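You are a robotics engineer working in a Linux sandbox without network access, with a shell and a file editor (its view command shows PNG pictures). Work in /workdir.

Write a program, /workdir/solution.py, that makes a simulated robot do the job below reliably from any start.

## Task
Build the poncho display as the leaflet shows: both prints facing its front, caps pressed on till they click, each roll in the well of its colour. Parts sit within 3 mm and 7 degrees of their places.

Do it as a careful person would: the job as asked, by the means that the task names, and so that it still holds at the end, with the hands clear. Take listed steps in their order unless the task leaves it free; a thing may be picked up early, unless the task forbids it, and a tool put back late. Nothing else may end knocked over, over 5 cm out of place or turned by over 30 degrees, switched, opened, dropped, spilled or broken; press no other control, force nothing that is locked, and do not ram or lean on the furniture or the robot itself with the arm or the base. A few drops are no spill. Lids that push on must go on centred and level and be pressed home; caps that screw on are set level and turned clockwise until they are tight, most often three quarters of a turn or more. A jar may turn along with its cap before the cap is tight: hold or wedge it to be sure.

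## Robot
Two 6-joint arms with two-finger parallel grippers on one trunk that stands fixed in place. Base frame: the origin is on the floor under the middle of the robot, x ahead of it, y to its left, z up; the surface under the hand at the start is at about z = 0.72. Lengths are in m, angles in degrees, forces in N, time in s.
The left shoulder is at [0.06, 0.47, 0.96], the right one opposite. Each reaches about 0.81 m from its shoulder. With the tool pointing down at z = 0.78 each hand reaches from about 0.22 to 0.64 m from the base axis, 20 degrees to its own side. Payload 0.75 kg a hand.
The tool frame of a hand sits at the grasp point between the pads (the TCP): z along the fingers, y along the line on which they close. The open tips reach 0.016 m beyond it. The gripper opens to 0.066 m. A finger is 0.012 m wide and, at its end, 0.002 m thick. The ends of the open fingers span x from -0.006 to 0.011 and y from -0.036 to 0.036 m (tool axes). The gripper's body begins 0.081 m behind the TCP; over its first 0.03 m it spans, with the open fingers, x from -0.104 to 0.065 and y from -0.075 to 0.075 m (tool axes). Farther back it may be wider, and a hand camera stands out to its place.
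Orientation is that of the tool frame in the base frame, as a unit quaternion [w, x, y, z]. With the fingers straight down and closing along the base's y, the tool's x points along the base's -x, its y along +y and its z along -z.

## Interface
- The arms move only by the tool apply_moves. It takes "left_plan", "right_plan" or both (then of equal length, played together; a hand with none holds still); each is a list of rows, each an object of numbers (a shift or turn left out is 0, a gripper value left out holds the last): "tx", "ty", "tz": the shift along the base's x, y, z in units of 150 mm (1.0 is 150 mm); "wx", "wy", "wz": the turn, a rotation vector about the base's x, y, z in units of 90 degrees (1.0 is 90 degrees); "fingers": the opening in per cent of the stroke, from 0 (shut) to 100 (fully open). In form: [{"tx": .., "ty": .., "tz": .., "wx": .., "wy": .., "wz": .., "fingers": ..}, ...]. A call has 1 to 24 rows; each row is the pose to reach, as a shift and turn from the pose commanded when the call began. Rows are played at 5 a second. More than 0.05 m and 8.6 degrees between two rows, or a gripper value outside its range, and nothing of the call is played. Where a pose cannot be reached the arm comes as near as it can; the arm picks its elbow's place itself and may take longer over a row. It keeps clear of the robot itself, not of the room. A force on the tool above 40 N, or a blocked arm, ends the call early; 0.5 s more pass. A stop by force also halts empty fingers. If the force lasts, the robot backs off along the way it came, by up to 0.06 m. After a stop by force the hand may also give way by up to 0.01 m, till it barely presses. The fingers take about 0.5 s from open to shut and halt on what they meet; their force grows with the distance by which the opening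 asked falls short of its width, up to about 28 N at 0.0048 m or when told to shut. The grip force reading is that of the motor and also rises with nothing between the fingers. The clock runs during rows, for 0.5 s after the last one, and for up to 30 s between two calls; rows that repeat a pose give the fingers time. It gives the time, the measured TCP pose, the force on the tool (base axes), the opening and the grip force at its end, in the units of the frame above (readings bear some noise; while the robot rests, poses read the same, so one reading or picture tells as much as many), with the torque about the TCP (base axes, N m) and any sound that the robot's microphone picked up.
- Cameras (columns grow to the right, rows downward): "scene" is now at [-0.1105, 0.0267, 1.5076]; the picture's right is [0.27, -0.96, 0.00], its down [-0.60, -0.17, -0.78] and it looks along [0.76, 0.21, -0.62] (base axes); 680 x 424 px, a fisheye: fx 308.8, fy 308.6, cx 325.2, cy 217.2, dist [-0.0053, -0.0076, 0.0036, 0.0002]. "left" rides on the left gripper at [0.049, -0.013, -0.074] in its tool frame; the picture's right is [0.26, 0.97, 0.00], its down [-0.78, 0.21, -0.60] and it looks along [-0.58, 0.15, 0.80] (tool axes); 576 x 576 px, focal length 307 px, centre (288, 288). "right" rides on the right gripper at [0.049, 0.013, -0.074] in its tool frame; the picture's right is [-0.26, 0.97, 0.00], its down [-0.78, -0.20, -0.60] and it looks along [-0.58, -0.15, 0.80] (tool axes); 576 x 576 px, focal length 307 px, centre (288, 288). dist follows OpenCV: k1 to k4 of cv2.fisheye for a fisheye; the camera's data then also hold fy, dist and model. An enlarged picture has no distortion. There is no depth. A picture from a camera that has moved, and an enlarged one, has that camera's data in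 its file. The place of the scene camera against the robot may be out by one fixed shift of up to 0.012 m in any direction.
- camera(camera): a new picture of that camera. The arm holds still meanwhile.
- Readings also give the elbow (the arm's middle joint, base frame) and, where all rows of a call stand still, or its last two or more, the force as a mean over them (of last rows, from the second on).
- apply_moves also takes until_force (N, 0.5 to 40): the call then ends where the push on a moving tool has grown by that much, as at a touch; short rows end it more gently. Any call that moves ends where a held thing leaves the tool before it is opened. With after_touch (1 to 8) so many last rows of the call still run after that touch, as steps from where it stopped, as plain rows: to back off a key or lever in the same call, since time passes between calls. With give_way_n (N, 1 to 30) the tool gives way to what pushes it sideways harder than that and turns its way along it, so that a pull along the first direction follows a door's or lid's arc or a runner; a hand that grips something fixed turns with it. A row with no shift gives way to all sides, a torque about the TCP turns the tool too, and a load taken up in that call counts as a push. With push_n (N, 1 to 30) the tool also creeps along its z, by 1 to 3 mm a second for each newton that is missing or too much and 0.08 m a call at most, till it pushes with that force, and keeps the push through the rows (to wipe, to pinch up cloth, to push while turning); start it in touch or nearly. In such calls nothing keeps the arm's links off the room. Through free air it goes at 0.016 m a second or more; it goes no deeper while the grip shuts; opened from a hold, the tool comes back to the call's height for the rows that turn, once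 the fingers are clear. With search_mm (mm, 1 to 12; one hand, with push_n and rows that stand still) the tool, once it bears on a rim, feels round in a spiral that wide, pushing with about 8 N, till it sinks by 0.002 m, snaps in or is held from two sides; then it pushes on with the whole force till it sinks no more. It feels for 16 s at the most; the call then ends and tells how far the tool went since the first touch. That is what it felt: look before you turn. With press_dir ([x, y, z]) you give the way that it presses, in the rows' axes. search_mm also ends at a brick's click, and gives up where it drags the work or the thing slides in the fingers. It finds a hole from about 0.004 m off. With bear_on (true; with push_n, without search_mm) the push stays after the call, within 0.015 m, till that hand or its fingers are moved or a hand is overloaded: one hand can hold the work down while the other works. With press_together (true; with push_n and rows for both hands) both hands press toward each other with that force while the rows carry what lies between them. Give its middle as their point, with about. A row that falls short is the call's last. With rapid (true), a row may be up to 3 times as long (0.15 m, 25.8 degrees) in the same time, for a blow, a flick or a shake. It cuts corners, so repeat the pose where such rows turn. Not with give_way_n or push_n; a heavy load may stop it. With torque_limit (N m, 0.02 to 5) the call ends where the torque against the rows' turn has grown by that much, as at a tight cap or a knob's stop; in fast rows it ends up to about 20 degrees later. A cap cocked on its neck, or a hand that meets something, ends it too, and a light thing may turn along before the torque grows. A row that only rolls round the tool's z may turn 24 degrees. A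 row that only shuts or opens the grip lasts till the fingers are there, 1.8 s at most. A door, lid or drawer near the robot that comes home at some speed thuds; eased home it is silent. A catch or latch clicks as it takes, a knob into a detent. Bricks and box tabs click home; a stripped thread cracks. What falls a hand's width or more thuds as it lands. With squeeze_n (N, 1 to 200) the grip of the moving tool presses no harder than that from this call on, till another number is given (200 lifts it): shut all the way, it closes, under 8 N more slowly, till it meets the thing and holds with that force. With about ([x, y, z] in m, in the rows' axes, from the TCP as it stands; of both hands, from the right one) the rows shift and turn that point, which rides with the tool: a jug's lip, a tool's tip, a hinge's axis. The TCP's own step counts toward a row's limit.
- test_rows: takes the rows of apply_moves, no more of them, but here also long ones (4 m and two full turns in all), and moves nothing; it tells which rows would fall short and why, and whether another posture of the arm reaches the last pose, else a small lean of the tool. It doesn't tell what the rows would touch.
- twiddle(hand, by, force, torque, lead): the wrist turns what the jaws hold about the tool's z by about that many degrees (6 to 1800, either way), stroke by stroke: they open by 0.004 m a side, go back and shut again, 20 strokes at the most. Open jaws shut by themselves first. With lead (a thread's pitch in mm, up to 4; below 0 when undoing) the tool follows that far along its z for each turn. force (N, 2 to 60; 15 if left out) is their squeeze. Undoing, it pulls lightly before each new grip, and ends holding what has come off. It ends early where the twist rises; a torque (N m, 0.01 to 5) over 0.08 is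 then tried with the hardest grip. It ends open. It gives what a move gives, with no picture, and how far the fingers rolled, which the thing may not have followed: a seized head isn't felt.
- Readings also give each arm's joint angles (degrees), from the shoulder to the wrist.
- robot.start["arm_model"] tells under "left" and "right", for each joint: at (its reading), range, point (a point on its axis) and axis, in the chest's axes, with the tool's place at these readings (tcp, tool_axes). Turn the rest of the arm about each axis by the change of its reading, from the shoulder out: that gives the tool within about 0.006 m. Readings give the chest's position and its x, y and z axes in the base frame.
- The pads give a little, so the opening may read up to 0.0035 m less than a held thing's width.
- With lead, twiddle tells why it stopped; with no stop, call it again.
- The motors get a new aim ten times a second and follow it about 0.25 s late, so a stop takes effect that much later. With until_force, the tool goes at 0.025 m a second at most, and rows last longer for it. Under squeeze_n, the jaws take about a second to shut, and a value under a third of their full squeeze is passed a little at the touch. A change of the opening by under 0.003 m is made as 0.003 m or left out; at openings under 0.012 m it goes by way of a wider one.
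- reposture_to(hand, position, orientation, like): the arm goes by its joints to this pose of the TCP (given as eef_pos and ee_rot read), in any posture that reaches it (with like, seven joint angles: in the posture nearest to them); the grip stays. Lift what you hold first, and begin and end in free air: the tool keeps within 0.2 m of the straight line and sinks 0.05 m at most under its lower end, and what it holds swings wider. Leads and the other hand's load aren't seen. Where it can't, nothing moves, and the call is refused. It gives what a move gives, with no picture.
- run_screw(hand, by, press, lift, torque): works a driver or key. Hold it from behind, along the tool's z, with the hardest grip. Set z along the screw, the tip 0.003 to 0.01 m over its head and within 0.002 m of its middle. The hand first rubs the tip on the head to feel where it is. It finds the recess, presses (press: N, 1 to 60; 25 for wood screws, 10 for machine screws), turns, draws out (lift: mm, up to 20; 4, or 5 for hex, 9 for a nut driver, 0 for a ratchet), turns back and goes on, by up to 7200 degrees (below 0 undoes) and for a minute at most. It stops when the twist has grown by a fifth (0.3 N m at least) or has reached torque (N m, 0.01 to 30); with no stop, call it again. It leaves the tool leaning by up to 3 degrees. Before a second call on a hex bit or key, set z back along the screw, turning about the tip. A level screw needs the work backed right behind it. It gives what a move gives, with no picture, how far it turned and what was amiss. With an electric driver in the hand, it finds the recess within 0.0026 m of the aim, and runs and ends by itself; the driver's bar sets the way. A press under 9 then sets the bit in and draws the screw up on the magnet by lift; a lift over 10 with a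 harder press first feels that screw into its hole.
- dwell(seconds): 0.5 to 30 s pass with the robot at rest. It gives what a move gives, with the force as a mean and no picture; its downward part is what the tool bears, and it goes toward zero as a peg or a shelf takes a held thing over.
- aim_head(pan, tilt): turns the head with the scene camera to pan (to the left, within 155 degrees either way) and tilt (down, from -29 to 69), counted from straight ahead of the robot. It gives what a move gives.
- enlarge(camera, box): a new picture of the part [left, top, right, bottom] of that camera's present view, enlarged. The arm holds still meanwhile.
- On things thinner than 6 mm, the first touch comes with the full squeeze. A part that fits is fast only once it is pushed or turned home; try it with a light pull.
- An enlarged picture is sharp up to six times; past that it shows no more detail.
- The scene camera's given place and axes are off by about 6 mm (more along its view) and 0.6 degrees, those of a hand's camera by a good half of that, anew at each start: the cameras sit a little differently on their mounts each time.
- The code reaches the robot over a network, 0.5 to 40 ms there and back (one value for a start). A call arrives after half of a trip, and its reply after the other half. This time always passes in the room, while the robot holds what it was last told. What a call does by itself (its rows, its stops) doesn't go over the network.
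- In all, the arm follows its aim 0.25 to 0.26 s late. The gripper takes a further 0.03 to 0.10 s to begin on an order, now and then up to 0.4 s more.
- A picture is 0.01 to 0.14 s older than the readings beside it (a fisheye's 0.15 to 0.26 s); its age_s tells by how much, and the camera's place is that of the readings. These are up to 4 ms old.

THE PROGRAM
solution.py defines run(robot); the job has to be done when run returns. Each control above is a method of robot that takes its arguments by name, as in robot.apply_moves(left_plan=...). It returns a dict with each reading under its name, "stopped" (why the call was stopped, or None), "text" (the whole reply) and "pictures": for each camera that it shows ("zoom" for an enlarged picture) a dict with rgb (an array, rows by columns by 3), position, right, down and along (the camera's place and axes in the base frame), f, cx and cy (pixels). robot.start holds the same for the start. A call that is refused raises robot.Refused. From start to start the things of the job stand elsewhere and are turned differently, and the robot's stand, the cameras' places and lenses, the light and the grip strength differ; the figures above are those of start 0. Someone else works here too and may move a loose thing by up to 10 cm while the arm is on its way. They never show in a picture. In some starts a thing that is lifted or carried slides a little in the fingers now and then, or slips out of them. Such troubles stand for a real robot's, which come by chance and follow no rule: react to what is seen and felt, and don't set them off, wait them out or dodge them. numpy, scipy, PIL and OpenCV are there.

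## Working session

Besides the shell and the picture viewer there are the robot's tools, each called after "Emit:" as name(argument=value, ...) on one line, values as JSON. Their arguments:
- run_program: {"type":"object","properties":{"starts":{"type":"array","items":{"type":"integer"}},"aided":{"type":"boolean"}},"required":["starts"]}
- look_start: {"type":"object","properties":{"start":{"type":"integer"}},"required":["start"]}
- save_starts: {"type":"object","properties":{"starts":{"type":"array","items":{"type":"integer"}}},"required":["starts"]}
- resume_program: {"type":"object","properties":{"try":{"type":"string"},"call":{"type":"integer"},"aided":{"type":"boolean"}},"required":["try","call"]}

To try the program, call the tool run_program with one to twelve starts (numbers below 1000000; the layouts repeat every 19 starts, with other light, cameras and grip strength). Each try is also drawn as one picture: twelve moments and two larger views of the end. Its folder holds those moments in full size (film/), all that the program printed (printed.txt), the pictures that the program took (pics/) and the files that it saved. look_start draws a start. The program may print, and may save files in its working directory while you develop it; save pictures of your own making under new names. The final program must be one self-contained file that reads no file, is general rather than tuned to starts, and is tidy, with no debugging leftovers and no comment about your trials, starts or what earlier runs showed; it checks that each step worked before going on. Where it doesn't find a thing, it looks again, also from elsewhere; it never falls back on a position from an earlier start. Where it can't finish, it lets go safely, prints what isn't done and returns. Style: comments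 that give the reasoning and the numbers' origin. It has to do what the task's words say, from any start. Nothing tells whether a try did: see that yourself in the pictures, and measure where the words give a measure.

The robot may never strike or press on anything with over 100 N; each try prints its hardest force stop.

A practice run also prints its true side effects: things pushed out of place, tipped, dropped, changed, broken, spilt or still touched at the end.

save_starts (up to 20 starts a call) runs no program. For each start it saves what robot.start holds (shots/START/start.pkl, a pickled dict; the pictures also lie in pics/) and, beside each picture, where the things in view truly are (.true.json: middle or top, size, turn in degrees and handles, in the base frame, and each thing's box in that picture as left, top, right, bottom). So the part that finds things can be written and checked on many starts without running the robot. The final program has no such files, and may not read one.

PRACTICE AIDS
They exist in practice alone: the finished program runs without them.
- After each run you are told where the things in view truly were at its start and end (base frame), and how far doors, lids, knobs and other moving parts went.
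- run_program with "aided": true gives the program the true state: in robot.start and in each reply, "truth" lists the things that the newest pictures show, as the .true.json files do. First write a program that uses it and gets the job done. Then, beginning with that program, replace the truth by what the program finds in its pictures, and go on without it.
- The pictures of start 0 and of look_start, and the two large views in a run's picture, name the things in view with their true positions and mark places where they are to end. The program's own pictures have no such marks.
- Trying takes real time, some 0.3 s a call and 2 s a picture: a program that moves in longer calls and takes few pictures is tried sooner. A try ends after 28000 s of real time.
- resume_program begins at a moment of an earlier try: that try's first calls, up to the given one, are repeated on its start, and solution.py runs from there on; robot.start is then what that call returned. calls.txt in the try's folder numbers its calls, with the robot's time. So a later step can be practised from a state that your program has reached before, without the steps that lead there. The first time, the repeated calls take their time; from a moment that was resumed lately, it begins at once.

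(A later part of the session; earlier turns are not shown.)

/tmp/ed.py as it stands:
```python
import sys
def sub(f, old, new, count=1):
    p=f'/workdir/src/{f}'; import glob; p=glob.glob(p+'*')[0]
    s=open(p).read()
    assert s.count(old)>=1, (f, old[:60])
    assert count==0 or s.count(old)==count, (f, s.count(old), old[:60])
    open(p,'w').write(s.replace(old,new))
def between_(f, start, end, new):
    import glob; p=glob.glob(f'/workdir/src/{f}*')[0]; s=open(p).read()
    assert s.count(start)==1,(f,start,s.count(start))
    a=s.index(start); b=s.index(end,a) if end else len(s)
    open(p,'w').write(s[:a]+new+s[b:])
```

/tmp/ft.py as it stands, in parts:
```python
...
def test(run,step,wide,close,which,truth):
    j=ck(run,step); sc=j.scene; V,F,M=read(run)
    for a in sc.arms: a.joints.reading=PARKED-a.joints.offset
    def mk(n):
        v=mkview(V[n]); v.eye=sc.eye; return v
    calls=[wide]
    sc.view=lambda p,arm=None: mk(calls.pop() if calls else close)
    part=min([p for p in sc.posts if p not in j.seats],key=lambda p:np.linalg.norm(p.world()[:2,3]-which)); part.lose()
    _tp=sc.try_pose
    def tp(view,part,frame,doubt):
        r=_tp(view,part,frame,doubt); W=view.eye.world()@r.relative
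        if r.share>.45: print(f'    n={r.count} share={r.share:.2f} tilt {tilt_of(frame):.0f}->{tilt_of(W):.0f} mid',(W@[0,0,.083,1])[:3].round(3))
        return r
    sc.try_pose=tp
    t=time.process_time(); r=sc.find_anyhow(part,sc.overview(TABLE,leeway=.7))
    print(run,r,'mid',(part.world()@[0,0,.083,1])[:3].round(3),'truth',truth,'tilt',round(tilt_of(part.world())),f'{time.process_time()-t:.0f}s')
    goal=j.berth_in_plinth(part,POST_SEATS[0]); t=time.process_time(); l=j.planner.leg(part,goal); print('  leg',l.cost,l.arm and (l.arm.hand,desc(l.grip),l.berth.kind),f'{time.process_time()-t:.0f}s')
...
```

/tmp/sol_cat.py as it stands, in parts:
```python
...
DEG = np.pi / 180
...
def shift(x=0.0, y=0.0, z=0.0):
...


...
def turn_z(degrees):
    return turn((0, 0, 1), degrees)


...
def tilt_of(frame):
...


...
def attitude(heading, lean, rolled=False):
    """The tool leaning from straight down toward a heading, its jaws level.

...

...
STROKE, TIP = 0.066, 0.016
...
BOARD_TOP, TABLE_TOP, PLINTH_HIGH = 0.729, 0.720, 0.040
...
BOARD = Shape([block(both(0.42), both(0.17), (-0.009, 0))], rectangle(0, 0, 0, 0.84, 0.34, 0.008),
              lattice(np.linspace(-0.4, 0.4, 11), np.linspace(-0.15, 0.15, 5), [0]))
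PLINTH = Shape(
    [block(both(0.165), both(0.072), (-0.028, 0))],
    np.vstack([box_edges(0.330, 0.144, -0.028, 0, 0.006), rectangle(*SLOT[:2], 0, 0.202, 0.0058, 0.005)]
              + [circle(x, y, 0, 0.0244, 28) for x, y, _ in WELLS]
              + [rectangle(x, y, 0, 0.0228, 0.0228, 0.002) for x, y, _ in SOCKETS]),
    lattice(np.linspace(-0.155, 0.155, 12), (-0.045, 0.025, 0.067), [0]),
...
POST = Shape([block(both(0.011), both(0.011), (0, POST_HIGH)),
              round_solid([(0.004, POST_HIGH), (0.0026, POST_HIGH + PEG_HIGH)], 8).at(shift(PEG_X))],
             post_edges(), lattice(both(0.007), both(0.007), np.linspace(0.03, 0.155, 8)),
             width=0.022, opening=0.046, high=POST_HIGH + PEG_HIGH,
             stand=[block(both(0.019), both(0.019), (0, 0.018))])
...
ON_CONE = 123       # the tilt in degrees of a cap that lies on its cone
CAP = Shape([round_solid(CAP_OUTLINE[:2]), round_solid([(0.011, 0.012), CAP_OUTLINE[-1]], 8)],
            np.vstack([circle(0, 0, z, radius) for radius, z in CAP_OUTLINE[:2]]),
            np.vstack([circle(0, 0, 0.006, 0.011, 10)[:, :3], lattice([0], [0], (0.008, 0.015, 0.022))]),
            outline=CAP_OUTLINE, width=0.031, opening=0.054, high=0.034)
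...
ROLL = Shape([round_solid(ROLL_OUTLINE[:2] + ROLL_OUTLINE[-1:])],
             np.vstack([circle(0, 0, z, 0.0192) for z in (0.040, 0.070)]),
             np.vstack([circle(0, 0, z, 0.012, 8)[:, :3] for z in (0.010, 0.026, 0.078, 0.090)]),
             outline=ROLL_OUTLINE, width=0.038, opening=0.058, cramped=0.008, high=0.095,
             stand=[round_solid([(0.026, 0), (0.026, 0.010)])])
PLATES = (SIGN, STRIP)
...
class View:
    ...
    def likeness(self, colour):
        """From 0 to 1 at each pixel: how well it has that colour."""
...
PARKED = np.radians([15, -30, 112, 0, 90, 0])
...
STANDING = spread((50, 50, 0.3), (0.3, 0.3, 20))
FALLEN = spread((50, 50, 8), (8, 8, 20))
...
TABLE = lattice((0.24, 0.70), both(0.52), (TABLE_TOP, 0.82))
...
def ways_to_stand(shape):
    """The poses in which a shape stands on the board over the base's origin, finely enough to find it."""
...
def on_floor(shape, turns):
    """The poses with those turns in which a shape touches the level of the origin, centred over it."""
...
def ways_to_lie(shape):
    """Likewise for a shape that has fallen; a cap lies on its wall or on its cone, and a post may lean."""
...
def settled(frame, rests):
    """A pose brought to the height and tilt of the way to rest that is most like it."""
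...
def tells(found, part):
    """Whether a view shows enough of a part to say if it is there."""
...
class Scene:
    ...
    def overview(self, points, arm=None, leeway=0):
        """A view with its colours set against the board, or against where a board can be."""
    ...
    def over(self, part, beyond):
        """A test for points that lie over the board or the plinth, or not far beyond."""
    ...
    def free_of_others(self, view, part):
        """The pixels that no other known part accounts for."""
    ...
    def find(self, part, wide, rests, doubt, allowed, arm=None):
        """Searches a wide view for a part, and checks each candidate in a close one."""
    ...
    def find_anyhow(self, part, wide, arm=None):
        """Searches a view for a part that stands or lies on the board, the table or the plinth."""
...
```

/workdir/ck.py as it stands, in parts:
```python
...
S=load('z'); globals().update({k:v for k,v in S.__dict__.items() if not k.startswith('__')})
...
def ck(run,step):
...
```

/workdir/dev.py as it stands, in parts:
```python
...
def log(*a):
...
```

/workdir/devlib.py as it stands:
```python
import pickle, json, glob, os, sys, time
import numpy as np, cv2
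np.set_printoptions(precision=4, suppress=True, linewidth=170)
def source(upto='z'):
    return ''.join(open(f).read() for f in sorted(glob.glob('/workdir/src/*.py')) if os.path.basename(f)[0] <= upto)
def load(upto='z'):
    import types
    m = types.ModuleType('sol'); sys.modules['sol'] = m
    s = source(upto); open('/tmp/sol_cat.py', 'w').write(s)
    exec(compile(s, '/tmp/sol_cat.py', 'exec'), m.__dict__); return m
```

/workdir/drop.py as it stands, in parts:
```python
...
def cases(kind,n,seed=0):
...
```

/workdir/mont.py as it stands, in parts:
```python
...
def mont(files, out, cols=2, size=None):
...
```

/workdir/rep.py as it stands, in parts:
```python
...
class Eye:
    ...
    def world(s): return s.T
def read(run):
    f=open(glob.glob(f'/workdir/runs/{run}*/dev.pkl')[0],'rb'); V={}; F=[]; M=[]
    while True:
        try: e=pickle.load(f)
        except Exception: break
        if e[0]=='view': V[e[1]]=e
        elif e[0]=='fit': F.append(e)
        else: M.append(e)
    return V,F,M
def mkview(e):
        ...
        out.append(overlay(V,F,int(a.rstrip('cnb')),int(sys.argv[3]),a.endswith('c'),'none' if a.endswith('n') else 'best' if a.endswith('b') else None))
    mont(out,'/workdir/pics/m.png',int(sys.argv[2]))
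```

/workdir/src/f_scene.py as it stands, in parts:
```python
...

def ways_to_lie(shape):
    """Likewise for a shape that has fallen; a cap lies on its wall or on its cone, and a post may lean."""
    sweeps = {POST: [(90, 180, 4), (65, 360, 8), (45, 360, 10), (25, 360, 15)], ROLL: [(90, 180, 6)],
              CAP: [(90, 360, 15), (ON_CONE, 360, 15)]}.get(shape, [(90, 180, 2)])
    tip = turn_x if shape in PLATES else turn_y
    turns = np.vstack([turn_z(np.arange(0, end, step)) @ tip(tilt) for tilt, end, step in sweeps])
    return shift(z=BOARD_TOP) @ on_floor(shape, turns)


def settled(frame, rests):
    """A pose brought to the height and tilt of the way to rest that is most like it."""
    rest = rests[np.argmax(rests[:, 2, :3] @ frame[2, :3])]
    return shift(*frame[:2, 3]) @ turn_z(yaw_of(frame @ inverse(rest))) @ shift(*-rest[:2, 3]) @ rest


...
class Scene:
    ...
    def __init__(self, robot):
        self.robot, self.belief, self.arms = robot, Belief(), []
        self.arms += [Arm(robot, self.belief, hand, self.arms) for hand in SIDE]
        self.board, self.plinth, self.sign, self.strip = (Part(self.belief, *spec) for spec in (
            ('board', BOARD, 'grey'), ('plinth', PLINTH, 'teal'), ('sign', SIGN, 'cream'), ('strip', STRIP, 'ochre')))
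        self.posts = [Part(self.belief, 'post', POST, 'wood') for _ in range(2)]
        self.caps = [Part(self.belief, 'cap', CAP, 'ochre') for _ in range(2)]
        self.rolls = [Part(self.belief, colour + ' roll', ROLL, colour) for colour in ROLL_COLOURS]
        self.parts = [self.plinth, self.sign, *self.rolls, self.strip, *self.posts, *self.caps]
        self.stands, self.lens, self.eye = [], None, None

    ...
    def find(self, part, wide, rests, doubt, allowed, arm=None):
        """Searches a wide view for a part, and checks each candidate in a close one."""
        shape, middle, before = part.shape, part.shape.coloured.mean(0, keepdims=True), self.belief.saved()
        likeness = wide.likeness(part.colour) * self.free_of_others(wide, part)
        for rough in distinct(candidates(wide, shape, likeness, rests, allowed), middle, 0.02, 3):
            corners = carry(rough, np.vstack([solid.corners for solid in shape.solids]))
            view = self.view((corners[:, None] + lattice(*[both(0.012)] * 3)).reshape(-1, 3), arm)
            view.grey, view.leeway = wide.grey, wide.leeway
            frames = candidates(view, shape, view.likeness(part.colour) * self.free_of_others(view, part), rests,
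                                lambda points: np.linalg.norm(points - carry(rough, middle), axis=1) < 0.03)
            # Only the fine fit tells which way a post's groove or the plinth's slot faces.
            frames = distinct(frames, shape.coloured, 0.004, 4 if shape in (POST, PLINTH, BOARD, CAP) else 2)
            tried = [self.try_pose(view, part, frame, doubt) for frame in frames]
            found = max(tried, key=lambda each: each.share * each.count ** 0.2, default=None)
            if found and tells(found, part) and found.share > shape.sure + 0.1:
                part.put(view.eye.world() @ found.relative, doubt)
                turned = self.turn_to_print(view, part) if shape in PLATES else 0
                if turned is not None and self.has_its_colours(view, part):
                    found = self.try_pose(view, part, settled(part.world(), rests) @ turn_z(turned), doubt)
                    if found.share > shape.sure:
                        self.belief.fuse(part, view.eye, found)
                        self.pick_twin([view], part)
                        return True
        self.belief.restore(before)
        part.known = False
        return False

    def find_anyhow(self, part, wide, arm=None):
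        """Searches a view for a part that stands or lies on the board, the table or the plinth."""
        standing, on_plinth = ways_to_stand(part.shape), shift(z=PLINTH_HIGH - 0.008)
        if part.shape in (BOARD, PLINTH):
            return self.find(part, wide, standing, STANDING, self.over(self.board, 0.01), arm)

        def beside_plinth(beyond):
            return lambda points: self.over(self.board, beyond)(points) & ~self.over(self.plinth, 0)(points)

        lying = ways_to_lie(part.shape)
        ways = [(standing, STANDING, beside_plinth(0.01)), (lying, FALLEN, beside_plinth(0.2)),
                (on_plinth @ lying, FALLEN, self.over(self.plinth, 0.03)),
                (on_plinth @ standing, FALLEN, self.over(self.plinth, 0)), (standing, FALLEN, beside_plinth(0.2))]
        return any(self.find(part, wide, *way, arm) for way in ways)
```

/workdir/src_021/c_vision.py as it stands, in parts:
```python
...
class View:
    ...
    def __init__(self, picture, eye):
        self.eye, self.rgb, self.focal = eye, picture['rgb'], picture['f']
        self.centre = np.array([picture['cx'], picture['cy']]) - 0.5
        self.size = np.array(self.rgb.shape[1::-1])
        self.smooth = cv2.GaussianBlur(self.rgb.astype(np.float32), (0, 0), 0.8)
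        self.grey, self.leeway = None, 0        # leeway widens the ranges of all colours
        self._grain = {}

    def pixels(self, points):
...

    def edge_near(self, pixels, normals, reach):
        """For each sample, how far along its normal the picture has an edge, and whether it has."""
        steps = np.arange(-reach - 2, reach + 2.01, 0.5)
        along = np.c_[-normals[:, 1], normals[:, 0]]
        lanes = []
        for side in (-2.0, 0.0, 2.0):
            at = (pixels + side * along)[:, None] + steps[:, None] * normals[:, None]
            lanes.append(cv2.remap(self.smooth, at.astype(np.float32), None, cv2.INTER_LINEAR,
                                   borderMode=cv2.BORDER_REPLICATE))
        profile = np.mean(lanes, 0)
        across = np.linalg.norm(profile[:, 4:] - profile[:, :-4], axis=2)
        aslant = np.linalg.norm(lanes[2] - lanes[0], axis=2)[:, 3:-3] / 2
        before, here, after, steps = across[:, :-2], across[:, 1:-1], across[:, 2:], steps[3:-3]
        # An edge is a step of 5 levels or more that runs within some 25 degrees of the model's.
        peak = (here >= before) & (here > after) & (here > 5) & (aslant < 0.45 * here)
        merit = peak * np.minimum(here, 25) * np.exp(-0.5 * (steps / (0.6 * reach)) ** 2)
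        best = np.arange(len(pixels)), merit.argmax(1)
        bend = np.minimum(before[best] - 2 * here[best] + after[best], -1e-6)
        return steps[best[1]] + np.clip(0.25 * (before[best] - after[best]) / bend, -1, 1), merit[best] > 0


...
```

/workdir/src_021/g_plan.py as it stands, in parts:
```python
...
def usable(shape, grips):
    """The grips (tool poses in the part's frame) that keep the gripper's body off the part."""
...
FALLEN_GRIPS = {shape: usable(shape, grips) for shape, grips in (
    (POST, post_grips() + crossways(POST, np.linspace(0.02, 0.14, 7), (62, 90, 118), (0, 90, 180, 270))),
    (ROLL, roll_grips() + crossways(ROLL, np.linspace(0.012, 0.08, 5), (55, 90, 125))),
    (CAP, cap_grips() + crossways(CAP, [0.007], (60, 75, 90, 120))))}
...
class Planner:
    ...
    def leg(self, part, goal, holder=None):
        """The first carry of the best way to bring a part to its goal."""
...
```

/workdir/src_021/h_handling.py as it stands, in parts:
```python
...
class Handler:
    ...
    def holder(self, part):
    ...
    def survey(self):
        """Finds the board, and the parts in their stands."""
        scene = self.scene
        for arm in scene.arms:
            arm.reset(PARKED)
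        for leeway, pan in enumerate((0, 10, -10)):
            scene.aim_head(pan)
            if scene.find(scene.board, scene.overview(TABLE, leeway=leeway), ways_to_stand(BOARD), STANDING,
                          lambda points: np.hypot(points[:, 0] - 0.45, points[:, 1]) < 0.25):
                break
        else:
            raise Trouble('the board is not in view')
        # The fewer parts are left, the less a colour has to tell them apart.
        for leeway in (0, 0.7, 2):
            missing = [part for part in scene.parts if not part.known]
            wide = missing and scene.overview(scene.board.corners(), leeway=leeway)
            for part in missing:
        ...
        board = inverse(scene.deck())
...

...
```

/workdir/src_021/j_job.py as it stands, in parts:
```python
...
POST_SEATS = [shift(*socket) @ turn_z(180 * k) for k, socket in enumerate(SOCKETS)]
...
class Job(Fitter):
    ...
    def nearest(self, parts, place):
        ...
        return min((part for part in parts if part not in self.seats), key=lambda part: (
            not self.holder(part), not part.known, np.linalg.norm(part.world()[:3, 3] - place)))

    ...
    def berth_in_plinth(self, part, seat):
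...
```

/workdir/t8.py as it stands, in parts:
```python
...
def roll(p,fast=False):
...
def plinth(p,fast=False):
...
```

```bash
cd /workdir; cat > /tmp/e.py <<'EOF'
import sys; sys.path.insert(0,'/tmp')
from ed import *
sub('c_', """        self.grey, self.leeway = None, 0        # leeway widens the ranges of all colours
""", """        self.grey, self.leeway = None, 0        # leeway widens the ranges of all colours
        self.searched = 1                       # or a mask of the pixels in which to search
""")
sub('c_', """    def edge_near(self""", '''    def changed_since(self, earlier):
        """A mask of where the picture differs from an earlier one of that camera, whatever the exposure."""
        grid = np.stack(np.meshgrid(*map(np.arange, self.size)), -1)
        before = self.read(earlier.smooth, (grid - self.centre) * earlier.focal / self.focal + earlier.centre)
        ratio = np.log((self.smooth + 20) / (before + 20))
        # The grain makes up to 5 per cent, and thin lines along edges that have not moved.
        changed = np.abs(ratio - np.median(ratio, (0, 1))).max(2) > 0.08
        return cv2.dilate(cv2.erode(changed.astype(np.uint8), np.ones((3, 3))), np.ones((9, 9)))

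    def edge_near(self''')
sub('f_', "self.stands, self.lens, self.eye = [], None, None", "self.stands, self.lens, self.eye, self.first_view = [], None, None, None")
sub('f_', "likeness = wide.likeness(part.colour) * self.free_of_others(wide, part)", "likeness = wide.likeness(part.colour) * self.free_of_others(wide, part) * wide.searched")
sub('f_', "if found.share > shape.sure:\n                        self.belief.fuse", "if tells(found, part) and found.share > shape.sure:\n                        self.belief.fuse")
between_('f_', "    def find_anyhow(self", None, '''    def find_anyhow(self, part, wide, arm=None):
        """Searches a view for a part that stands or lies on the board, the table or the plinth."""
        standing, on_plinth = ways_to_stand(part.shape), shift(z=PLINTH_HIGH - 0.008)
        if part.shape in (BOARD, PLINTH):
            return self.find(part, wide, standing, STANDING, self.over(self.board, 0.01), arm)

        def beside_plinth(beyond):
            return lambda points: self.over(self.board, beyond)(points) & ~self.over(self.plinth, 0)(points)

        if self.find(part, wide, standing, STANDING, beside_plinth(0.01), arm):
            return True
        # The table's wood is much like a post or a roll. To the head a part that has fallen shows
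        # as a change since the start; a hand, which has no such picture, keeps to the grey board.
        around, lying = beside_plinth(0.02 if arm else 0.2), ways_to_lie(part.shape)
        wide.searched = 1 if arm else wide.changed_since(self.first_view)
        return any(self.find(part, wide, rests, FALLEN, allowed, arm) for rests, allowed in (
            (lying, around), (on_plinth @ lying, self.over(self.plinth, 0.03)),
            (on_plinth @ standing, self.over(self.plinth, 0)), (standing, around)))
''')
sub('h_', """            if scene.find(scene.board, scene.overview(TABLE, leeway=leeway), ways_to_stand(BOARD), STANDING,
""", """            scene.first_view = scene.overview(TABLE, leeway=leeway)
            if scene.find(scene.board, scene.first_view, ways_to_stand(BOARD), STANDING,
""")
sub('j_', """            not self.holder(part), not part.known, np.linalg.norm(part.world()[:3, 3] - place)))""",
"""            not self.holder(part), not part.known, tilt_of(part.world()) > 15,
            np.linalg.norm(part.world()[:3, 3] - place)))""")
EOF
python3 /tmp/e.py && python3 - <<'EOF'
import sys; sys.path.insert(0,'/workdir')
from rep import *
out=[]
for run,no in (('021_start88',53),('021_start94',57),('021_start102',None),('021_start113',110)):
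    V,F,M=read(run); first=mkview(V[1])
    if no is None: no=[n for n in V if V[n][2]=='scene' and abs(V[n][5]-V[1][5])<8 and V[n][3]>680][0]
    v=mkview(V[no]); m=v.changed_since(first)
    im=(v.rgb[...,::-1]*(0.35+0.65*m[...,None])).astype(np.uint8)
    out+=[cv2.resize(im,(640,640))]
mont(out,'/workdir/pics/m.png',2)
EOF
```

```text
(no output)
```

View /workdir/pics/m.png

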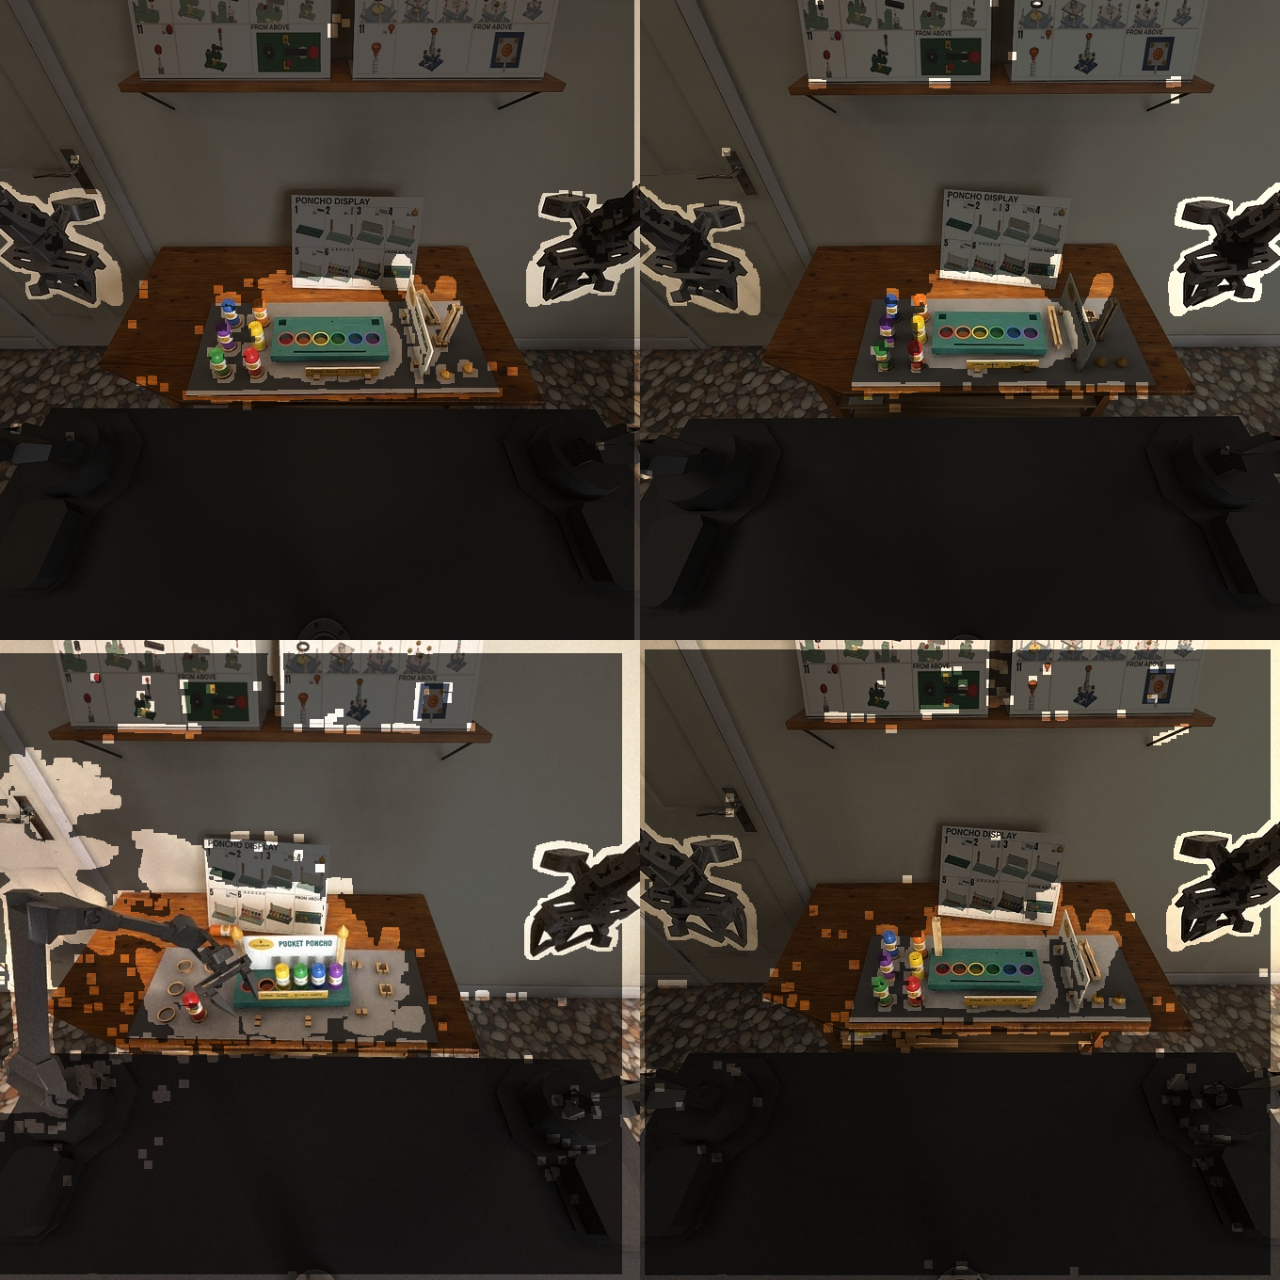

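```bash
cd /workdir; sed -i 's/max(2) > 0.08$/max(2) > 0.12/; s/The grain makes up to 5 per cent, and thin lines along edges that have not moved./Grain and flicker make up to a tenth, and thin lines along edges that have not moved./' src/c_vision.py; sed -i 's/    calls=\[wide\]/    calls=[wide]; sc.first_view=mk(1)/' /tmp/ft.py; time python3 /tmp/ft.py 53 57
```

```text
   rough [([0.49, -0.31, 0.81], 0), ([0.47, -0.31, 0.81], 0), ([0.53, -0.33, 0.81], 0)]
      fine [([0.47, -0.31, 0.81], 0), ([0.47, -0.31, 0.81], 0), ([0.47, -0.31, 0.81], 0), ([0.49, -0.33, 0.81], 0)]
      fine [([0.47, -0.31, 0.81], 0), ([0.47, -0.31, 0.81], 0), ([0.47, -0.31, 0.81], 0), ([0.49, -0.33, 0.81], 0)]
      fine [([0.52, -0.35, 0.81], 0), ([0.52, -0.33, 0.81], 0), ([0.51, -0.33, 0.81], 0), ([0.52, -0.35, 0.81], 0)]
   rough [([0.51, -0.31, 0.81], 25), ([0.53, -0.33, 0.77], 65), ([0.57, -0.34, 0.77], 65)]
      fine [([0.51, -0.33, 0.8], 45), ([0.52, -0.31, 0.81], 25), ([0.54, -0.32, 0.8], 45), ([0.5, -0.32, 0.8], 45)]
    n=89 share=0.56 tilt 45->40 mid [ 0.548 -0.317  0.803]
    n=116 share=0.47 tilt 45->43 mid [ 0.502 -0.329  0.789]
      fine [([0.51, -0.33, 0.8], 45), ([0.52, -0.33, 0.8], 45), ([0.56, -0.33, 0.77], 65), ([0.54, -0.32, 0.8], 45)]
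    n=49 share=0.62 tilt 65->58 mid [ 0.566 -0.325  0.765]
    n=89 share=0.56 tilt 45->40 mid [ 0.548 -0.317  0.803]
      fine [([0.56, -0.33, 0.8], 45), ([0.57, -0.33, 0.77], 65), ([0.57, -0.33, 0.8], 45), ([0.56, -0.34, 0.8], 45)]
    n=101 share=0.65 tilt 45->36 mid [ 0.573 -0.324  0.787]
    n=48 share=0.63 tilt 65->61 mid [ 0.568 -0.328  0.76 ]
   rough [([0.5, 0.11, 0.83], 45), ([0.53, -0.01, 0.83], 45), ([0.54, 0.1, 0.81], 65)]
      fine []
      fine []
      fine []
   rough []
   rough [([0.49, -0.31, 0.81], 0), ([0.47, -0.31, 0.81], 0), ([0.53, -0.33, 0.81], 0)]
      fine [([0.47, -0.31, 0.81], 0), ([0.47, -0.31, 0.81], 0), ([0.47, -0.31, 0.81], 0), ([0.49, -0.33, 0.81], 0)]
      fine [([0.47, -0.31, 0.81], 0), ([0.47, -0.31, 0.81], 0), ([0.47, -0.31, 0.81], 0), ([0.49, -0.33, 0.81], 0)]
      fine [([0.52, -0.35, 0.81], 0), ([0.52, -0.33, 0.81], 0), ([0.51, -0.33, 0.81], 0), ([0.52, -0.35, 0.81], 0)]
021_start88 False mid [ 0.526 -0.36   0.812] truth (0.513, -0.311, 0.812) tilt 0 15s
  leg 4.345567113382323 ('right', 'x0 z50 l49 h-90', 'rest') 1s
   rough [([0.61, -0.31, 0.81], 0), ([0.5, -0.39, 0.81], 0), ([0.39, -0.37, 0.81], 0)]
      fine []
      fine [([0.5, -0.38, 0.81], 0), ([0.5, -0.38, 0.81], 0), ([0.5, -0.37, 0.81], 0), ([0.5, -0.4, 0.81], 0)]
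      fine []
   rough [([0.49, -0.4, 0.77], 65), ([0.48, -0.39, 0.8], 45), ([0.5, -0.4, 0.77], 65)]
      fine [([0.49, -0.4, 0.77], 65), ([0.48, -0.38, 0.8], 45), ([0.5, -0.4, 0.77], 65), ([0.49, -0.39, 0.8], 45)]
    n=70 share=0.57 tilt 45->41 mid [ 0.477 -0.377  0.797]
    n=71 share=0.55 tilt 65->76 mid [ 0.504 -0.391  0.773]
    n=62 share=0.50 tilt 45->58 mid [ 0.503 -0.393  0.77 ]
      fine [([0.49, -0.38, 0.8], 45), ([0.49, -0.38, 0.8], 45), ([0.49, -0.39, 0.8], 45), ([0.48, -0.39, 0.77], 65)]
    n=81 share=0.62 tilt 45->38 mid [ 0.481 -0.378  0.796]
    n=62 share=0.50 tilt 45->58 mid [ 0.503 -0.393  0.77 ]
    n=95 share=0.48 tilt 65->64 mid [ 0.478 -0.391  0.776]
    n=59 share=0.65 tilt 45->39 mid [ 0.482 -0.376  0.793]
021_start113 True mid [ 0.475 -0.372  0.802] truth (0.46, -0.364, 0.822) tilt 38 7s
  leg 13.051989765822118 ('right', 'x-11 z73 l74 h0r', 'rest') 0s
   rough [([0.5, -0.19, 0.81], 0), ([0.52, -0.2, 0.81], 0), ([0.46, -0.19, 0.81], 0)]
      fine [([0.5, -0.2, 0.81], 0), ([0.5, -0.2, 0.81], 0), ([0.52, -0.2, 0.81], 0), ([0.5, -0.2, 0.81], 0)]
      fine [([0.5, -0.2, 0.81], 0), ([0.5, -0.2, 0.81], 0), ([0.52, -0.2, 0.81], 0), ([0.53, -0.21, 0.81], 0)]
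      fine [([0.49, -0.2, 0.81], 0), ([0.49, -0.2, 0.81], 0), ([0.49, -0.19, 0.81], 0), ([0.47, -0.19, 0.81], 0)]
   rough [([0.57, -0.21, 0.77], 65), ([0.59, -0.22, 0.74], 90), ([0.57, -0.22, 0.74], 90)]
      fine [([0.55, -0.21, 0.77], 65), ([0.54, -0.21, 0.77], 65), ([0.55, -0.2, 0.8], 45), ([0.58, -0.21, 0.77], 65)]
    n=69 share=0.70 tilt 65->81 mid [ 0.557 -0.208  0.779]
    n=67 share=0.67 tilt 65->84 mid [ 0.548 -0.214  0.763]
    n=63 share=0.68 tilt 45->43 mid [ 0.547 -0.202  0.798]
    n=62 share=0.80 tilt 65->84 mid [ 0.583 -0.22   0.743]
    n=62 share=0.89 tilt 90->91 mid [ 0.581 -0.222  0.738]
021_start90 True mid [ 0.575 -0.22   0.745] truth (0.576, -0.221, 0.74) tilt 91 10s
  leg inf None 0s
   rough [([0.46, -0.27, 0.81], 0), ([0.44, -0.26, 0.81], 0), ([0.5, -0.27, 0.81], 0)]
      fine [([0.44, -0.26, 0.81], 0), ([0.45, -0.26, 0.81], 0), ([0.45, -0.26, 0.81], 0), ([0.46, -0.27, 0.81], 0)]
      fine [([0.44, -0.26, 0.81], 0), ([0.45, -0.26, 0.81], 0), ([0.45, -0.26, 0.81], 0), ([0.46, -0.27, 0.81], 0)]
      fine [([0.48, -0.27, 0.81], 0), ([0.5, -0.27, 0.81], 0), ([0.51, -0.27, 0.81], 0), ([0.5, -0.27, 0.81], 0)]
   rough [([0.47, -0.27, 0.8], 45), ([0.47, -0.28, 0.77], 65), ([0.46, -0.26, 0.81], 25)]
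      fine [([0.5, -0.28, 0.77], 65), ([0.47, -0.27, 0.8], 45), ([0.49, -0.28, 0.77], 65), ([0.48, -0.26, 0.81], 25)]
    n=170 share=0.48 tilt 65->66 mid [ 0.498 -0.277  0.773]
    n=131 share=0.56 tilt 45->44 mid [ 0.482 -0.268  0.799]
    n=169 share=0.58 tilt 65->82 mid [ 0.49  -0.285  0.751]
      fine [([0.46, -0.27, 0.77], 65), ([0.45, -0.27, 0.77], 65), ([0.5, -0.28, 0.77], 65), ([0.46, -0.28, 0.77], 65)]
    n=170 share=0.55 tilt 65->63 mid [ 0.459 -0.277  0.771]
    n=171 share=0.54 tilt 65->62 mid [ 0.454 -0.275  0.775]
    n=128 share=0.55 tilt 65->66 mid [ 0.496 -0.279  0.773]
    n=170 share=0.53 tilt 65->64 mid [ 0.463 -0.278  0.768]
      fine [([0.47, -0.27, 0.8], 45), ([0.48, -0.26, 0.81], 25), ([0.47, -0.26, 0.81], 25), ([0.45, -0.27, 0.8], 45)]
    n=131 share=0.56 tilt 45->44 mid [ 0.482 -0.268  0.799]
   rough [([0.44, -0.26, 0.83], 45), ([0.44, -0.27, 0.81], 65), ([0.43, -0.25, 0.84], 25)]
      fine [([0.44, -0.25, 0.83], 45), ([0.47, -0.26, 0.81], 65), ([0.45, -0.25, 0.84], 25), ([0.45, -0.25, 0.84], 25)]
    n=168 share=0.51 tilt 65->80 mid [ 0.462 -0.273  0.777]
      fine [([0.43, -0.26, 0.81], 65), ([0.46, -0.26, 0.81], 65), ([0.44, -0.25, 0.83], 45), ([0.47, -0.26, 0.81], 65)]
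    n=158 share=0.58 tilt 65->63 mid [ 0.434 -0.264  0.803]
    n=149 share=0.48 tilt 65->81 mid [ 0.466 -0.273  0.784]
    n=157 share=0.52 tilt 65->67 mid [ 0.469 -0.267  0.8  ]
      fine [([0.44, -0.25, 0.83], 45), ([0.45, -0.25, 0.84], 25), ([0.45, -0.25, 0.84], 25), ([0.44, -0.25, 0.84], 25)]
   rough [([0.44, -0.24, 0.84], 0), ([0.41, -0.24, 0.84], 0)]
      fine [([0.43, -0.26, 0.84], 0), ([0.42, -0.25, 0.84], 0), ([0.43, -0.26, 0.84], 0), ([0.43, -0.26, 0.84], 0)]
      fine [([0.41, -0.25, 0.84], 0), ([0.43, -0.26, 0.84], 0), ([0.42, -0.25, 0.84], 0), ([0.43, -0.26, 0.84], 0)]
   rough [([0.46, -0.27, 0.81], 0), ([0.44, -0.26, 0.81], 0), ([0.48, -0.25, 0.81], 0)]
      fine [([0.44, -0.26, 0.81], 0), ([0.45, -0.26, 0.81], 0), ([0.45, -0.26, 0.81], 0), ([0.46, -0.27, 0.81], 0)]
      fine [([0.44, -0.26, 0.81], 0), ([0.45, -0.26, 0.81], 0), ([0.45, -0.26, 0.81], 0), ([0.46, -0.27, 0.81], 0)]
      fine [([0.45, -0.26, 0.81], 0), ([0.46, -0.27, 0.81], 0), ([0.46, -0.26, 0.81], 0), ([0.48, -0.27, 0.81], 0)]
021_start94 False mid [ 0.562 -0.415  0.812] truth (0.517, -0.285, 0.74) tilt 0 22s
  leg 4.482568513172932 ('right', 'x0 z70 l37 h-90', 'rest') 1s
real	0m58.699s
user	0m58.237s
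sys	0m0.713s
```

```bash
cd /workdir; for f in runs/01[89]_*/dev.txt runs/02*/dev.txt; do awk -v f=$f '/ fit v/{hist[n%8]=$0; n++} /FIND/ && / tilt / {t=0; for(i=1;i<=NF;i++) if($i=="tilt") t=$(i+1); if (t>20) {s=""; for(k=n-8;k<n;k++){split(hist[k%8],a,"n="); split(a[2],b," "); s=s" "b[1]"/"substr(b[2],7)}; print f, $0, "|", s}}' $f; done | cut -c6-230 | awk '{k=$1; c[k]++; if (c[k]<=4) print}'
```

```text
018_start55/dev.txt [ 34     4s] FIND orange roll at [0.261, 0.489, 0.759] yaw -96 tilt 97 5.1s cpu |  98/0.12 148/0.13 150/0.15 144/0.66 132/0.42 144/0.66 144/0.65 152/0.59
019_start80/dev.txt [271   445s] FIND post at [0.516, 0.162, 0.784] yaw 115 tilt 103 3.9s cpu |  50/0.60 49/0.67 89/0.58 68/0.57 50/0.75 50/0.71 99/0.56 50/0.71
020_start102/dev.txt [481   775s] FIND yellow roll at [0.419, 0.289, 0.75] yaw -18 tilt 89 1.9s cpu |  0/0.00 127/0.46 127/0.45 72/0.74 75/0.67 68/0.74 72/0.74 106/0.83
020_start109/dev.txt [352   551s] FIND red roll at [0.406, 0.291, 0.767] yaw 75 tilt 97 2.8s cpu |  144/0.19 143/0.17 140/0.16 162/0.74 162/0.74 162/0.74 162/0.74 162/0.86
020_start109/dev.txt [667  1131s] FIND blue roll at [0.586, 0.382, 0.76] yaw -68 tilt 97 4.3s cpu |  140/0.19 88/0.36 88/0.35 122/0.81 128/0.84 128/0.85 128/0.87 124/0.76
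020_start71/dev.txt [350   543s] FIND red roll at [0.408, 0.292, 0.764] yaw 75 tilt 97 2.9s cpu |  144/0.17 144/0.25 144/0.19 162/0.72 162/0.71 162/0.74 162/0.74 162/0.86
020_start90/dev.txt [385   606s] FIND red roll at [0.414, 0.291, 0.763] yaw 74 tilt 97 3.5s cpu |  144/0.19 144/0.16 144/0.18 162/0.75 162/0.75 162/0.75 162/0.75 162/0.89
021_start102/dev.txt [391   584s] FIND purple roll at [0.453, 0.31, 0.753] yaw -44 tilt 90 1.0s cpu |  148/0.16 147/0.22 148/0.19 136/0.66 155/0.67 155/0.65 154/0.68 132/0.84
021_start102/dev.txt [491   767s] FIND blue roll at [0.524, 0.436, 0.758] yaw -103 tilt 97 3.9s cpu |  152/0.17 144/0.16 143/0.21 150/0.91 150/0.91 150/0.91 150/0.92 154/0.77
021_start102/dev.txt [1146  1889s] FIND orange roll at [0.251, 0.145, 0.75] yaw 90 tilt 87 1.5s cpu |  138/0.30 128/0.34 128/0.35 144/0.60 116/0.61 148/0.64 148/0.63 156/0.59
021_start102/dev.txt [1322  2148s] FIND orange roll at [0.681, 0.267, 0.741] yaw -93 tilt 90 2.8s cpu |  0/0.00 140/0.08 144/0.08 160/0.63 156/0.62 160/0.63 164/0.61 168/0.45
021_start113/dev.txt [186   239s] FIND post at [0.471, -0.12, 0.779] yaw 13 tilt 90 2.8s cpu |  98/0.88 152/0.88 155/0.66 91/0.88 98/0.86 97/0.86 149/0.63 144/0.82
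021_start113/dev.txt [211   284s] FIND post at [0.467, -0.117, 0.778] yaw -14 tilt 91 2.3s cpu |  93/0.90 140/0.89 151/0.67 88/0.88 95/0.88 94/0.88 147/0.63 144/0.84
021_start113/dev.txt [288   430s] FIND post at [0.455, -0.415, 0.738] yaw -93 tilt 91 8.3s cpu |  64/0.78 62/0.81 77/0.65 48/0.81 32/0.66 33/0.75 59/0.65 35/0.66
021_start46/dev.txt [183   264s] FIND post at [0.5, -0.303, 0.75] yaw 160 tilt 97 6.1s cpu |  132/0.86 192/0.81 194/0.66 125/0.88 130/0.87 129/0.87 180/0.68 180/0.93
021_start46/dev.txt [634  1110s] FIND orange roll at [0.455, 0.201, 0.75] yaw 106 tilt 90 1.6s cpu |  3/0.00 0/0.00 0/0.00 75/0.91 71/0.90 75/0.91 75/0.91 104/0.70
021_start46/dev.txt [708  1248s] FIND red roll at [0.366, 0.291, 0.75] yaw 0 tilt 89 3.9s cpu |  143/0.10 144/0.17 143/0.13 153/0.91 153/0.89 153/0.90 154/0.90 157/0.70
021_start80/dev.txt [251   425s] FIND post at [0.655, -0.308, 0.74] yaw -100 tilt 90 3.7s cpu |  42/1.00 42/1.00 69/0.80 42/1.00 53/0.87 52/0.95 93/0.70 51/0.96
021_start88/dev.txt [147   181s] FIND post at [0.501, -0.346, 0.739] yaw 134 tilt 94 6.6s cpu |  22/0.84 22/0.84 35/0.67 22/0.84 23/0.95 16/0.75 53/0.57 35/0.61
021_start90/dev.txt [150   188s] FIND post at [0.489, -0.22, 0.746] yaw 88 tilt 90 9.2s cpu |  68/0.81 63/0.86 113/0.63 63/0.86 78/0.67 86/0.65 144/0.56 70/0.64
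021_start94/dev.txt [171   218s] FIND post at [0.595, -0.293, 0.737] yaw -24 tilt 90 10.4s cpu |  148/0.88 193/0.79 194/0.89 145/0.92 168/0.79 165/0.75 228/0.93 223/0.69
021_start99/dev.txt [431   708s] FIND yellow roll at [0.48, 0.198, 0.759] yaw 89 tilt 89 3.4s cpu |  145/0.18 112/0.25 113/0.27 160/0.84 147/0.78 160/0.86 159/0.88 161/0.76
021_start99/dev.txt [440   708s] FIND blue roll at [0.454, 0.086, 0.793] yaw 119 tilt 89 1.8s cpu |  65/0.49 112/0.53 53/0.60 158/0.87 158/0.77 158/0.89 158/0.89 144/0.70
021_start99/dev.txt [530   897s] FIND yellow roll at [0.426, 0.186, 0.752] yaw 71 tilt 89 3.2s cpu |  134/0.43 166/0.15 166/0.18 111/0.87 112/0.87 112/0.87 111/0.87 106/0.82
```

```bash
cd /workdir; cat > /tmp/e.py <<'EOF'
import sys; sys.path.insert(0,'/tmp')
from ed import *
between_('f_', "def ways_to_lie(shape):", "def settled(", '''def ways_to_lie(shape, tilts=(90,)):
    """Likewise for a shape that has fallen; a cap lies on its wall or on its cone."""
    tip, step = turn_x if shape in PLATES else turn_y, {POST: 4, ROLL: 6, CAP: 15}.get(shape, 2)
    turns = [turn_z(np.arange(0, 180, step) if tilt == 90 and shape is not CAP else np.arange(0, 360, max(step, 10)))
             @ tip(tilt) for tilt in (*tilts, *[ON_CONE] * (shape is CAP))]
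    return shift(z=BOARD_TOP) @ on_floor(shape, np.vstack(turns))


''')
sub('f_', "found.share > shape.sure + 0.1:", "found.share > shape.sure + (0.2 if doubt is FALLEN else 0.1):")
between_('f_', "        return any(self.find(part, wide, rests, FALLEN", None, '''        ways = [(lying, around), (on_plinth @ lying, self.over(self.plinth, 0.03)),
                (on_plinth @ standing, self.over(self.plinth, 0)), (standing, around)]
        if part.shape is POST:
            # It is long enough to come to lean on something.
            ways.append((ways_to_lie(POST, (65, 45, 25)), around))
        return any(self.find(part, wide, rests, FALLEN, allowed, arm) for rests, allowed in ways)
''')
EOF
python3 /tmp/e.py; sed -i 's/VERB=1/VERB=0/' /tmp/ft.py; (python3 /tmp/ft.py 53 57 | grep -v rough | grep -v '    n=' ) & python3 drop.py post 40 0 q; wait
```

```text
post <15 0.55 <40 0.8 finite 0.8 cpu 0.8 2.8 rest 0.575
021_start88 True mid [ 0.59  -0.352  0.739] truth (0.513, -0.311, 0.812) tilt 91 15s
  leg inf None 2s
021_start113 True mid [ 0.537 -0.417  0.735] truth (0.46, -0.364, 0.822) tilt 91 7s
  leg inf None 0s
021_start90 True mid [ 0.575 -0.22   0.745] truth (0.576, -0.221, 0.74) tilt 91 5s
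  leg inf None 0s
021_start94 True mid [ 0.511 -0.29   0.739] truth (0.517, -0.285, 0.74) tilt 89 7s
  leg inf None 0s
```

```bash
cd /workdir; cat > /tmp/bk.py <<'EOF'
import sys; sys.path.insert(0,'/workdir')
from ck import *
import drop
base=S.FALLEN_GRIPS[POST]
def banked(banks):
    g=[]
    for bank in banks:
      for h in np.linspace(.02,.14,7):
        for hd in (0,90,180,270):
          for lean in (62,90,118):
            for rolled in (False,True):
                low=.011-.003-.0085*abs(np.cos(lean*DEG))-.019*abs(np.sin(bank*DEG))
                reach=low/np.sin(lean*DEG)/np.cos(bank*DEG)
                for aside in (0,.006,-.006):
                    g.append((shift(z=h)@attitude(hd+bank,lean,rolled)@shift(-.0025,aside,reach-TIP),12+40*abs(h-.08)))
    t,c=S.usable(POST,g); return np.vstack([base[0],t]),np.r_[base[1],c]
for banks in ((),(-12,12),(-20,20),(-30,30)):
    S.FALLEN_GRIPS[POST]=banked(banks) if banks else base
    out=[]
    for run,step,mid,yaw in (('021_start90',5,(.576,-.221),None),('021_start94',5,(.517,-.285),None),('021_start80',6,None,None)):
        n=sorted(int(p.split('step')[1][:-4]) for p in glob.glob(f'runs/{run}/ck_*'))
        for st in n:
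            j=ck(run,st); ps=[p for p in j.scene.posts if p.known and tilt_of(p.world())>45]
            if ps: break
        else: out.append('none'); continue
        for a in j.scene.arms: a.joints.reading=PARKED-a.joints.offset
        t=time.process_time(); l=j.planner.leg(ps[0],j.berth_in_plinth(ps[0],POST_SEATS[0])); out.append(f'{l.cost:.0f} ({time.process_time()-t:.0f}s)')
    c=np.array([j.planner.leg(p,g).cost for j,p,g,_ in drop.cases('post',40,0)])
    print(banks,out,'<40',(c<40).mean(),'finite',np.isfinite(c).mean(),flush=True)
EOF
time python3 /tmp/bk.py
```

```text
() ['inf (0s)', 'inf (0s)', 'inf (0s)'] <40 0.8 finite 0.8
(-12, 12) ['inf (0s)', 'inf (0s)', 'inf (0s)'] <40 0.875 finite 0.9
(-20, 20) ['inf (0s)', 'inf (0s)', 'inf (3s)'] <40 0.975 finite 0.975
(-30, 30) ['24 (4s)', 'inf (0s)', '28 (3s)'] <40 0.975 finite 0.975
real	2m28.267s
user	2m23.312s
sys	0m5.063s
```

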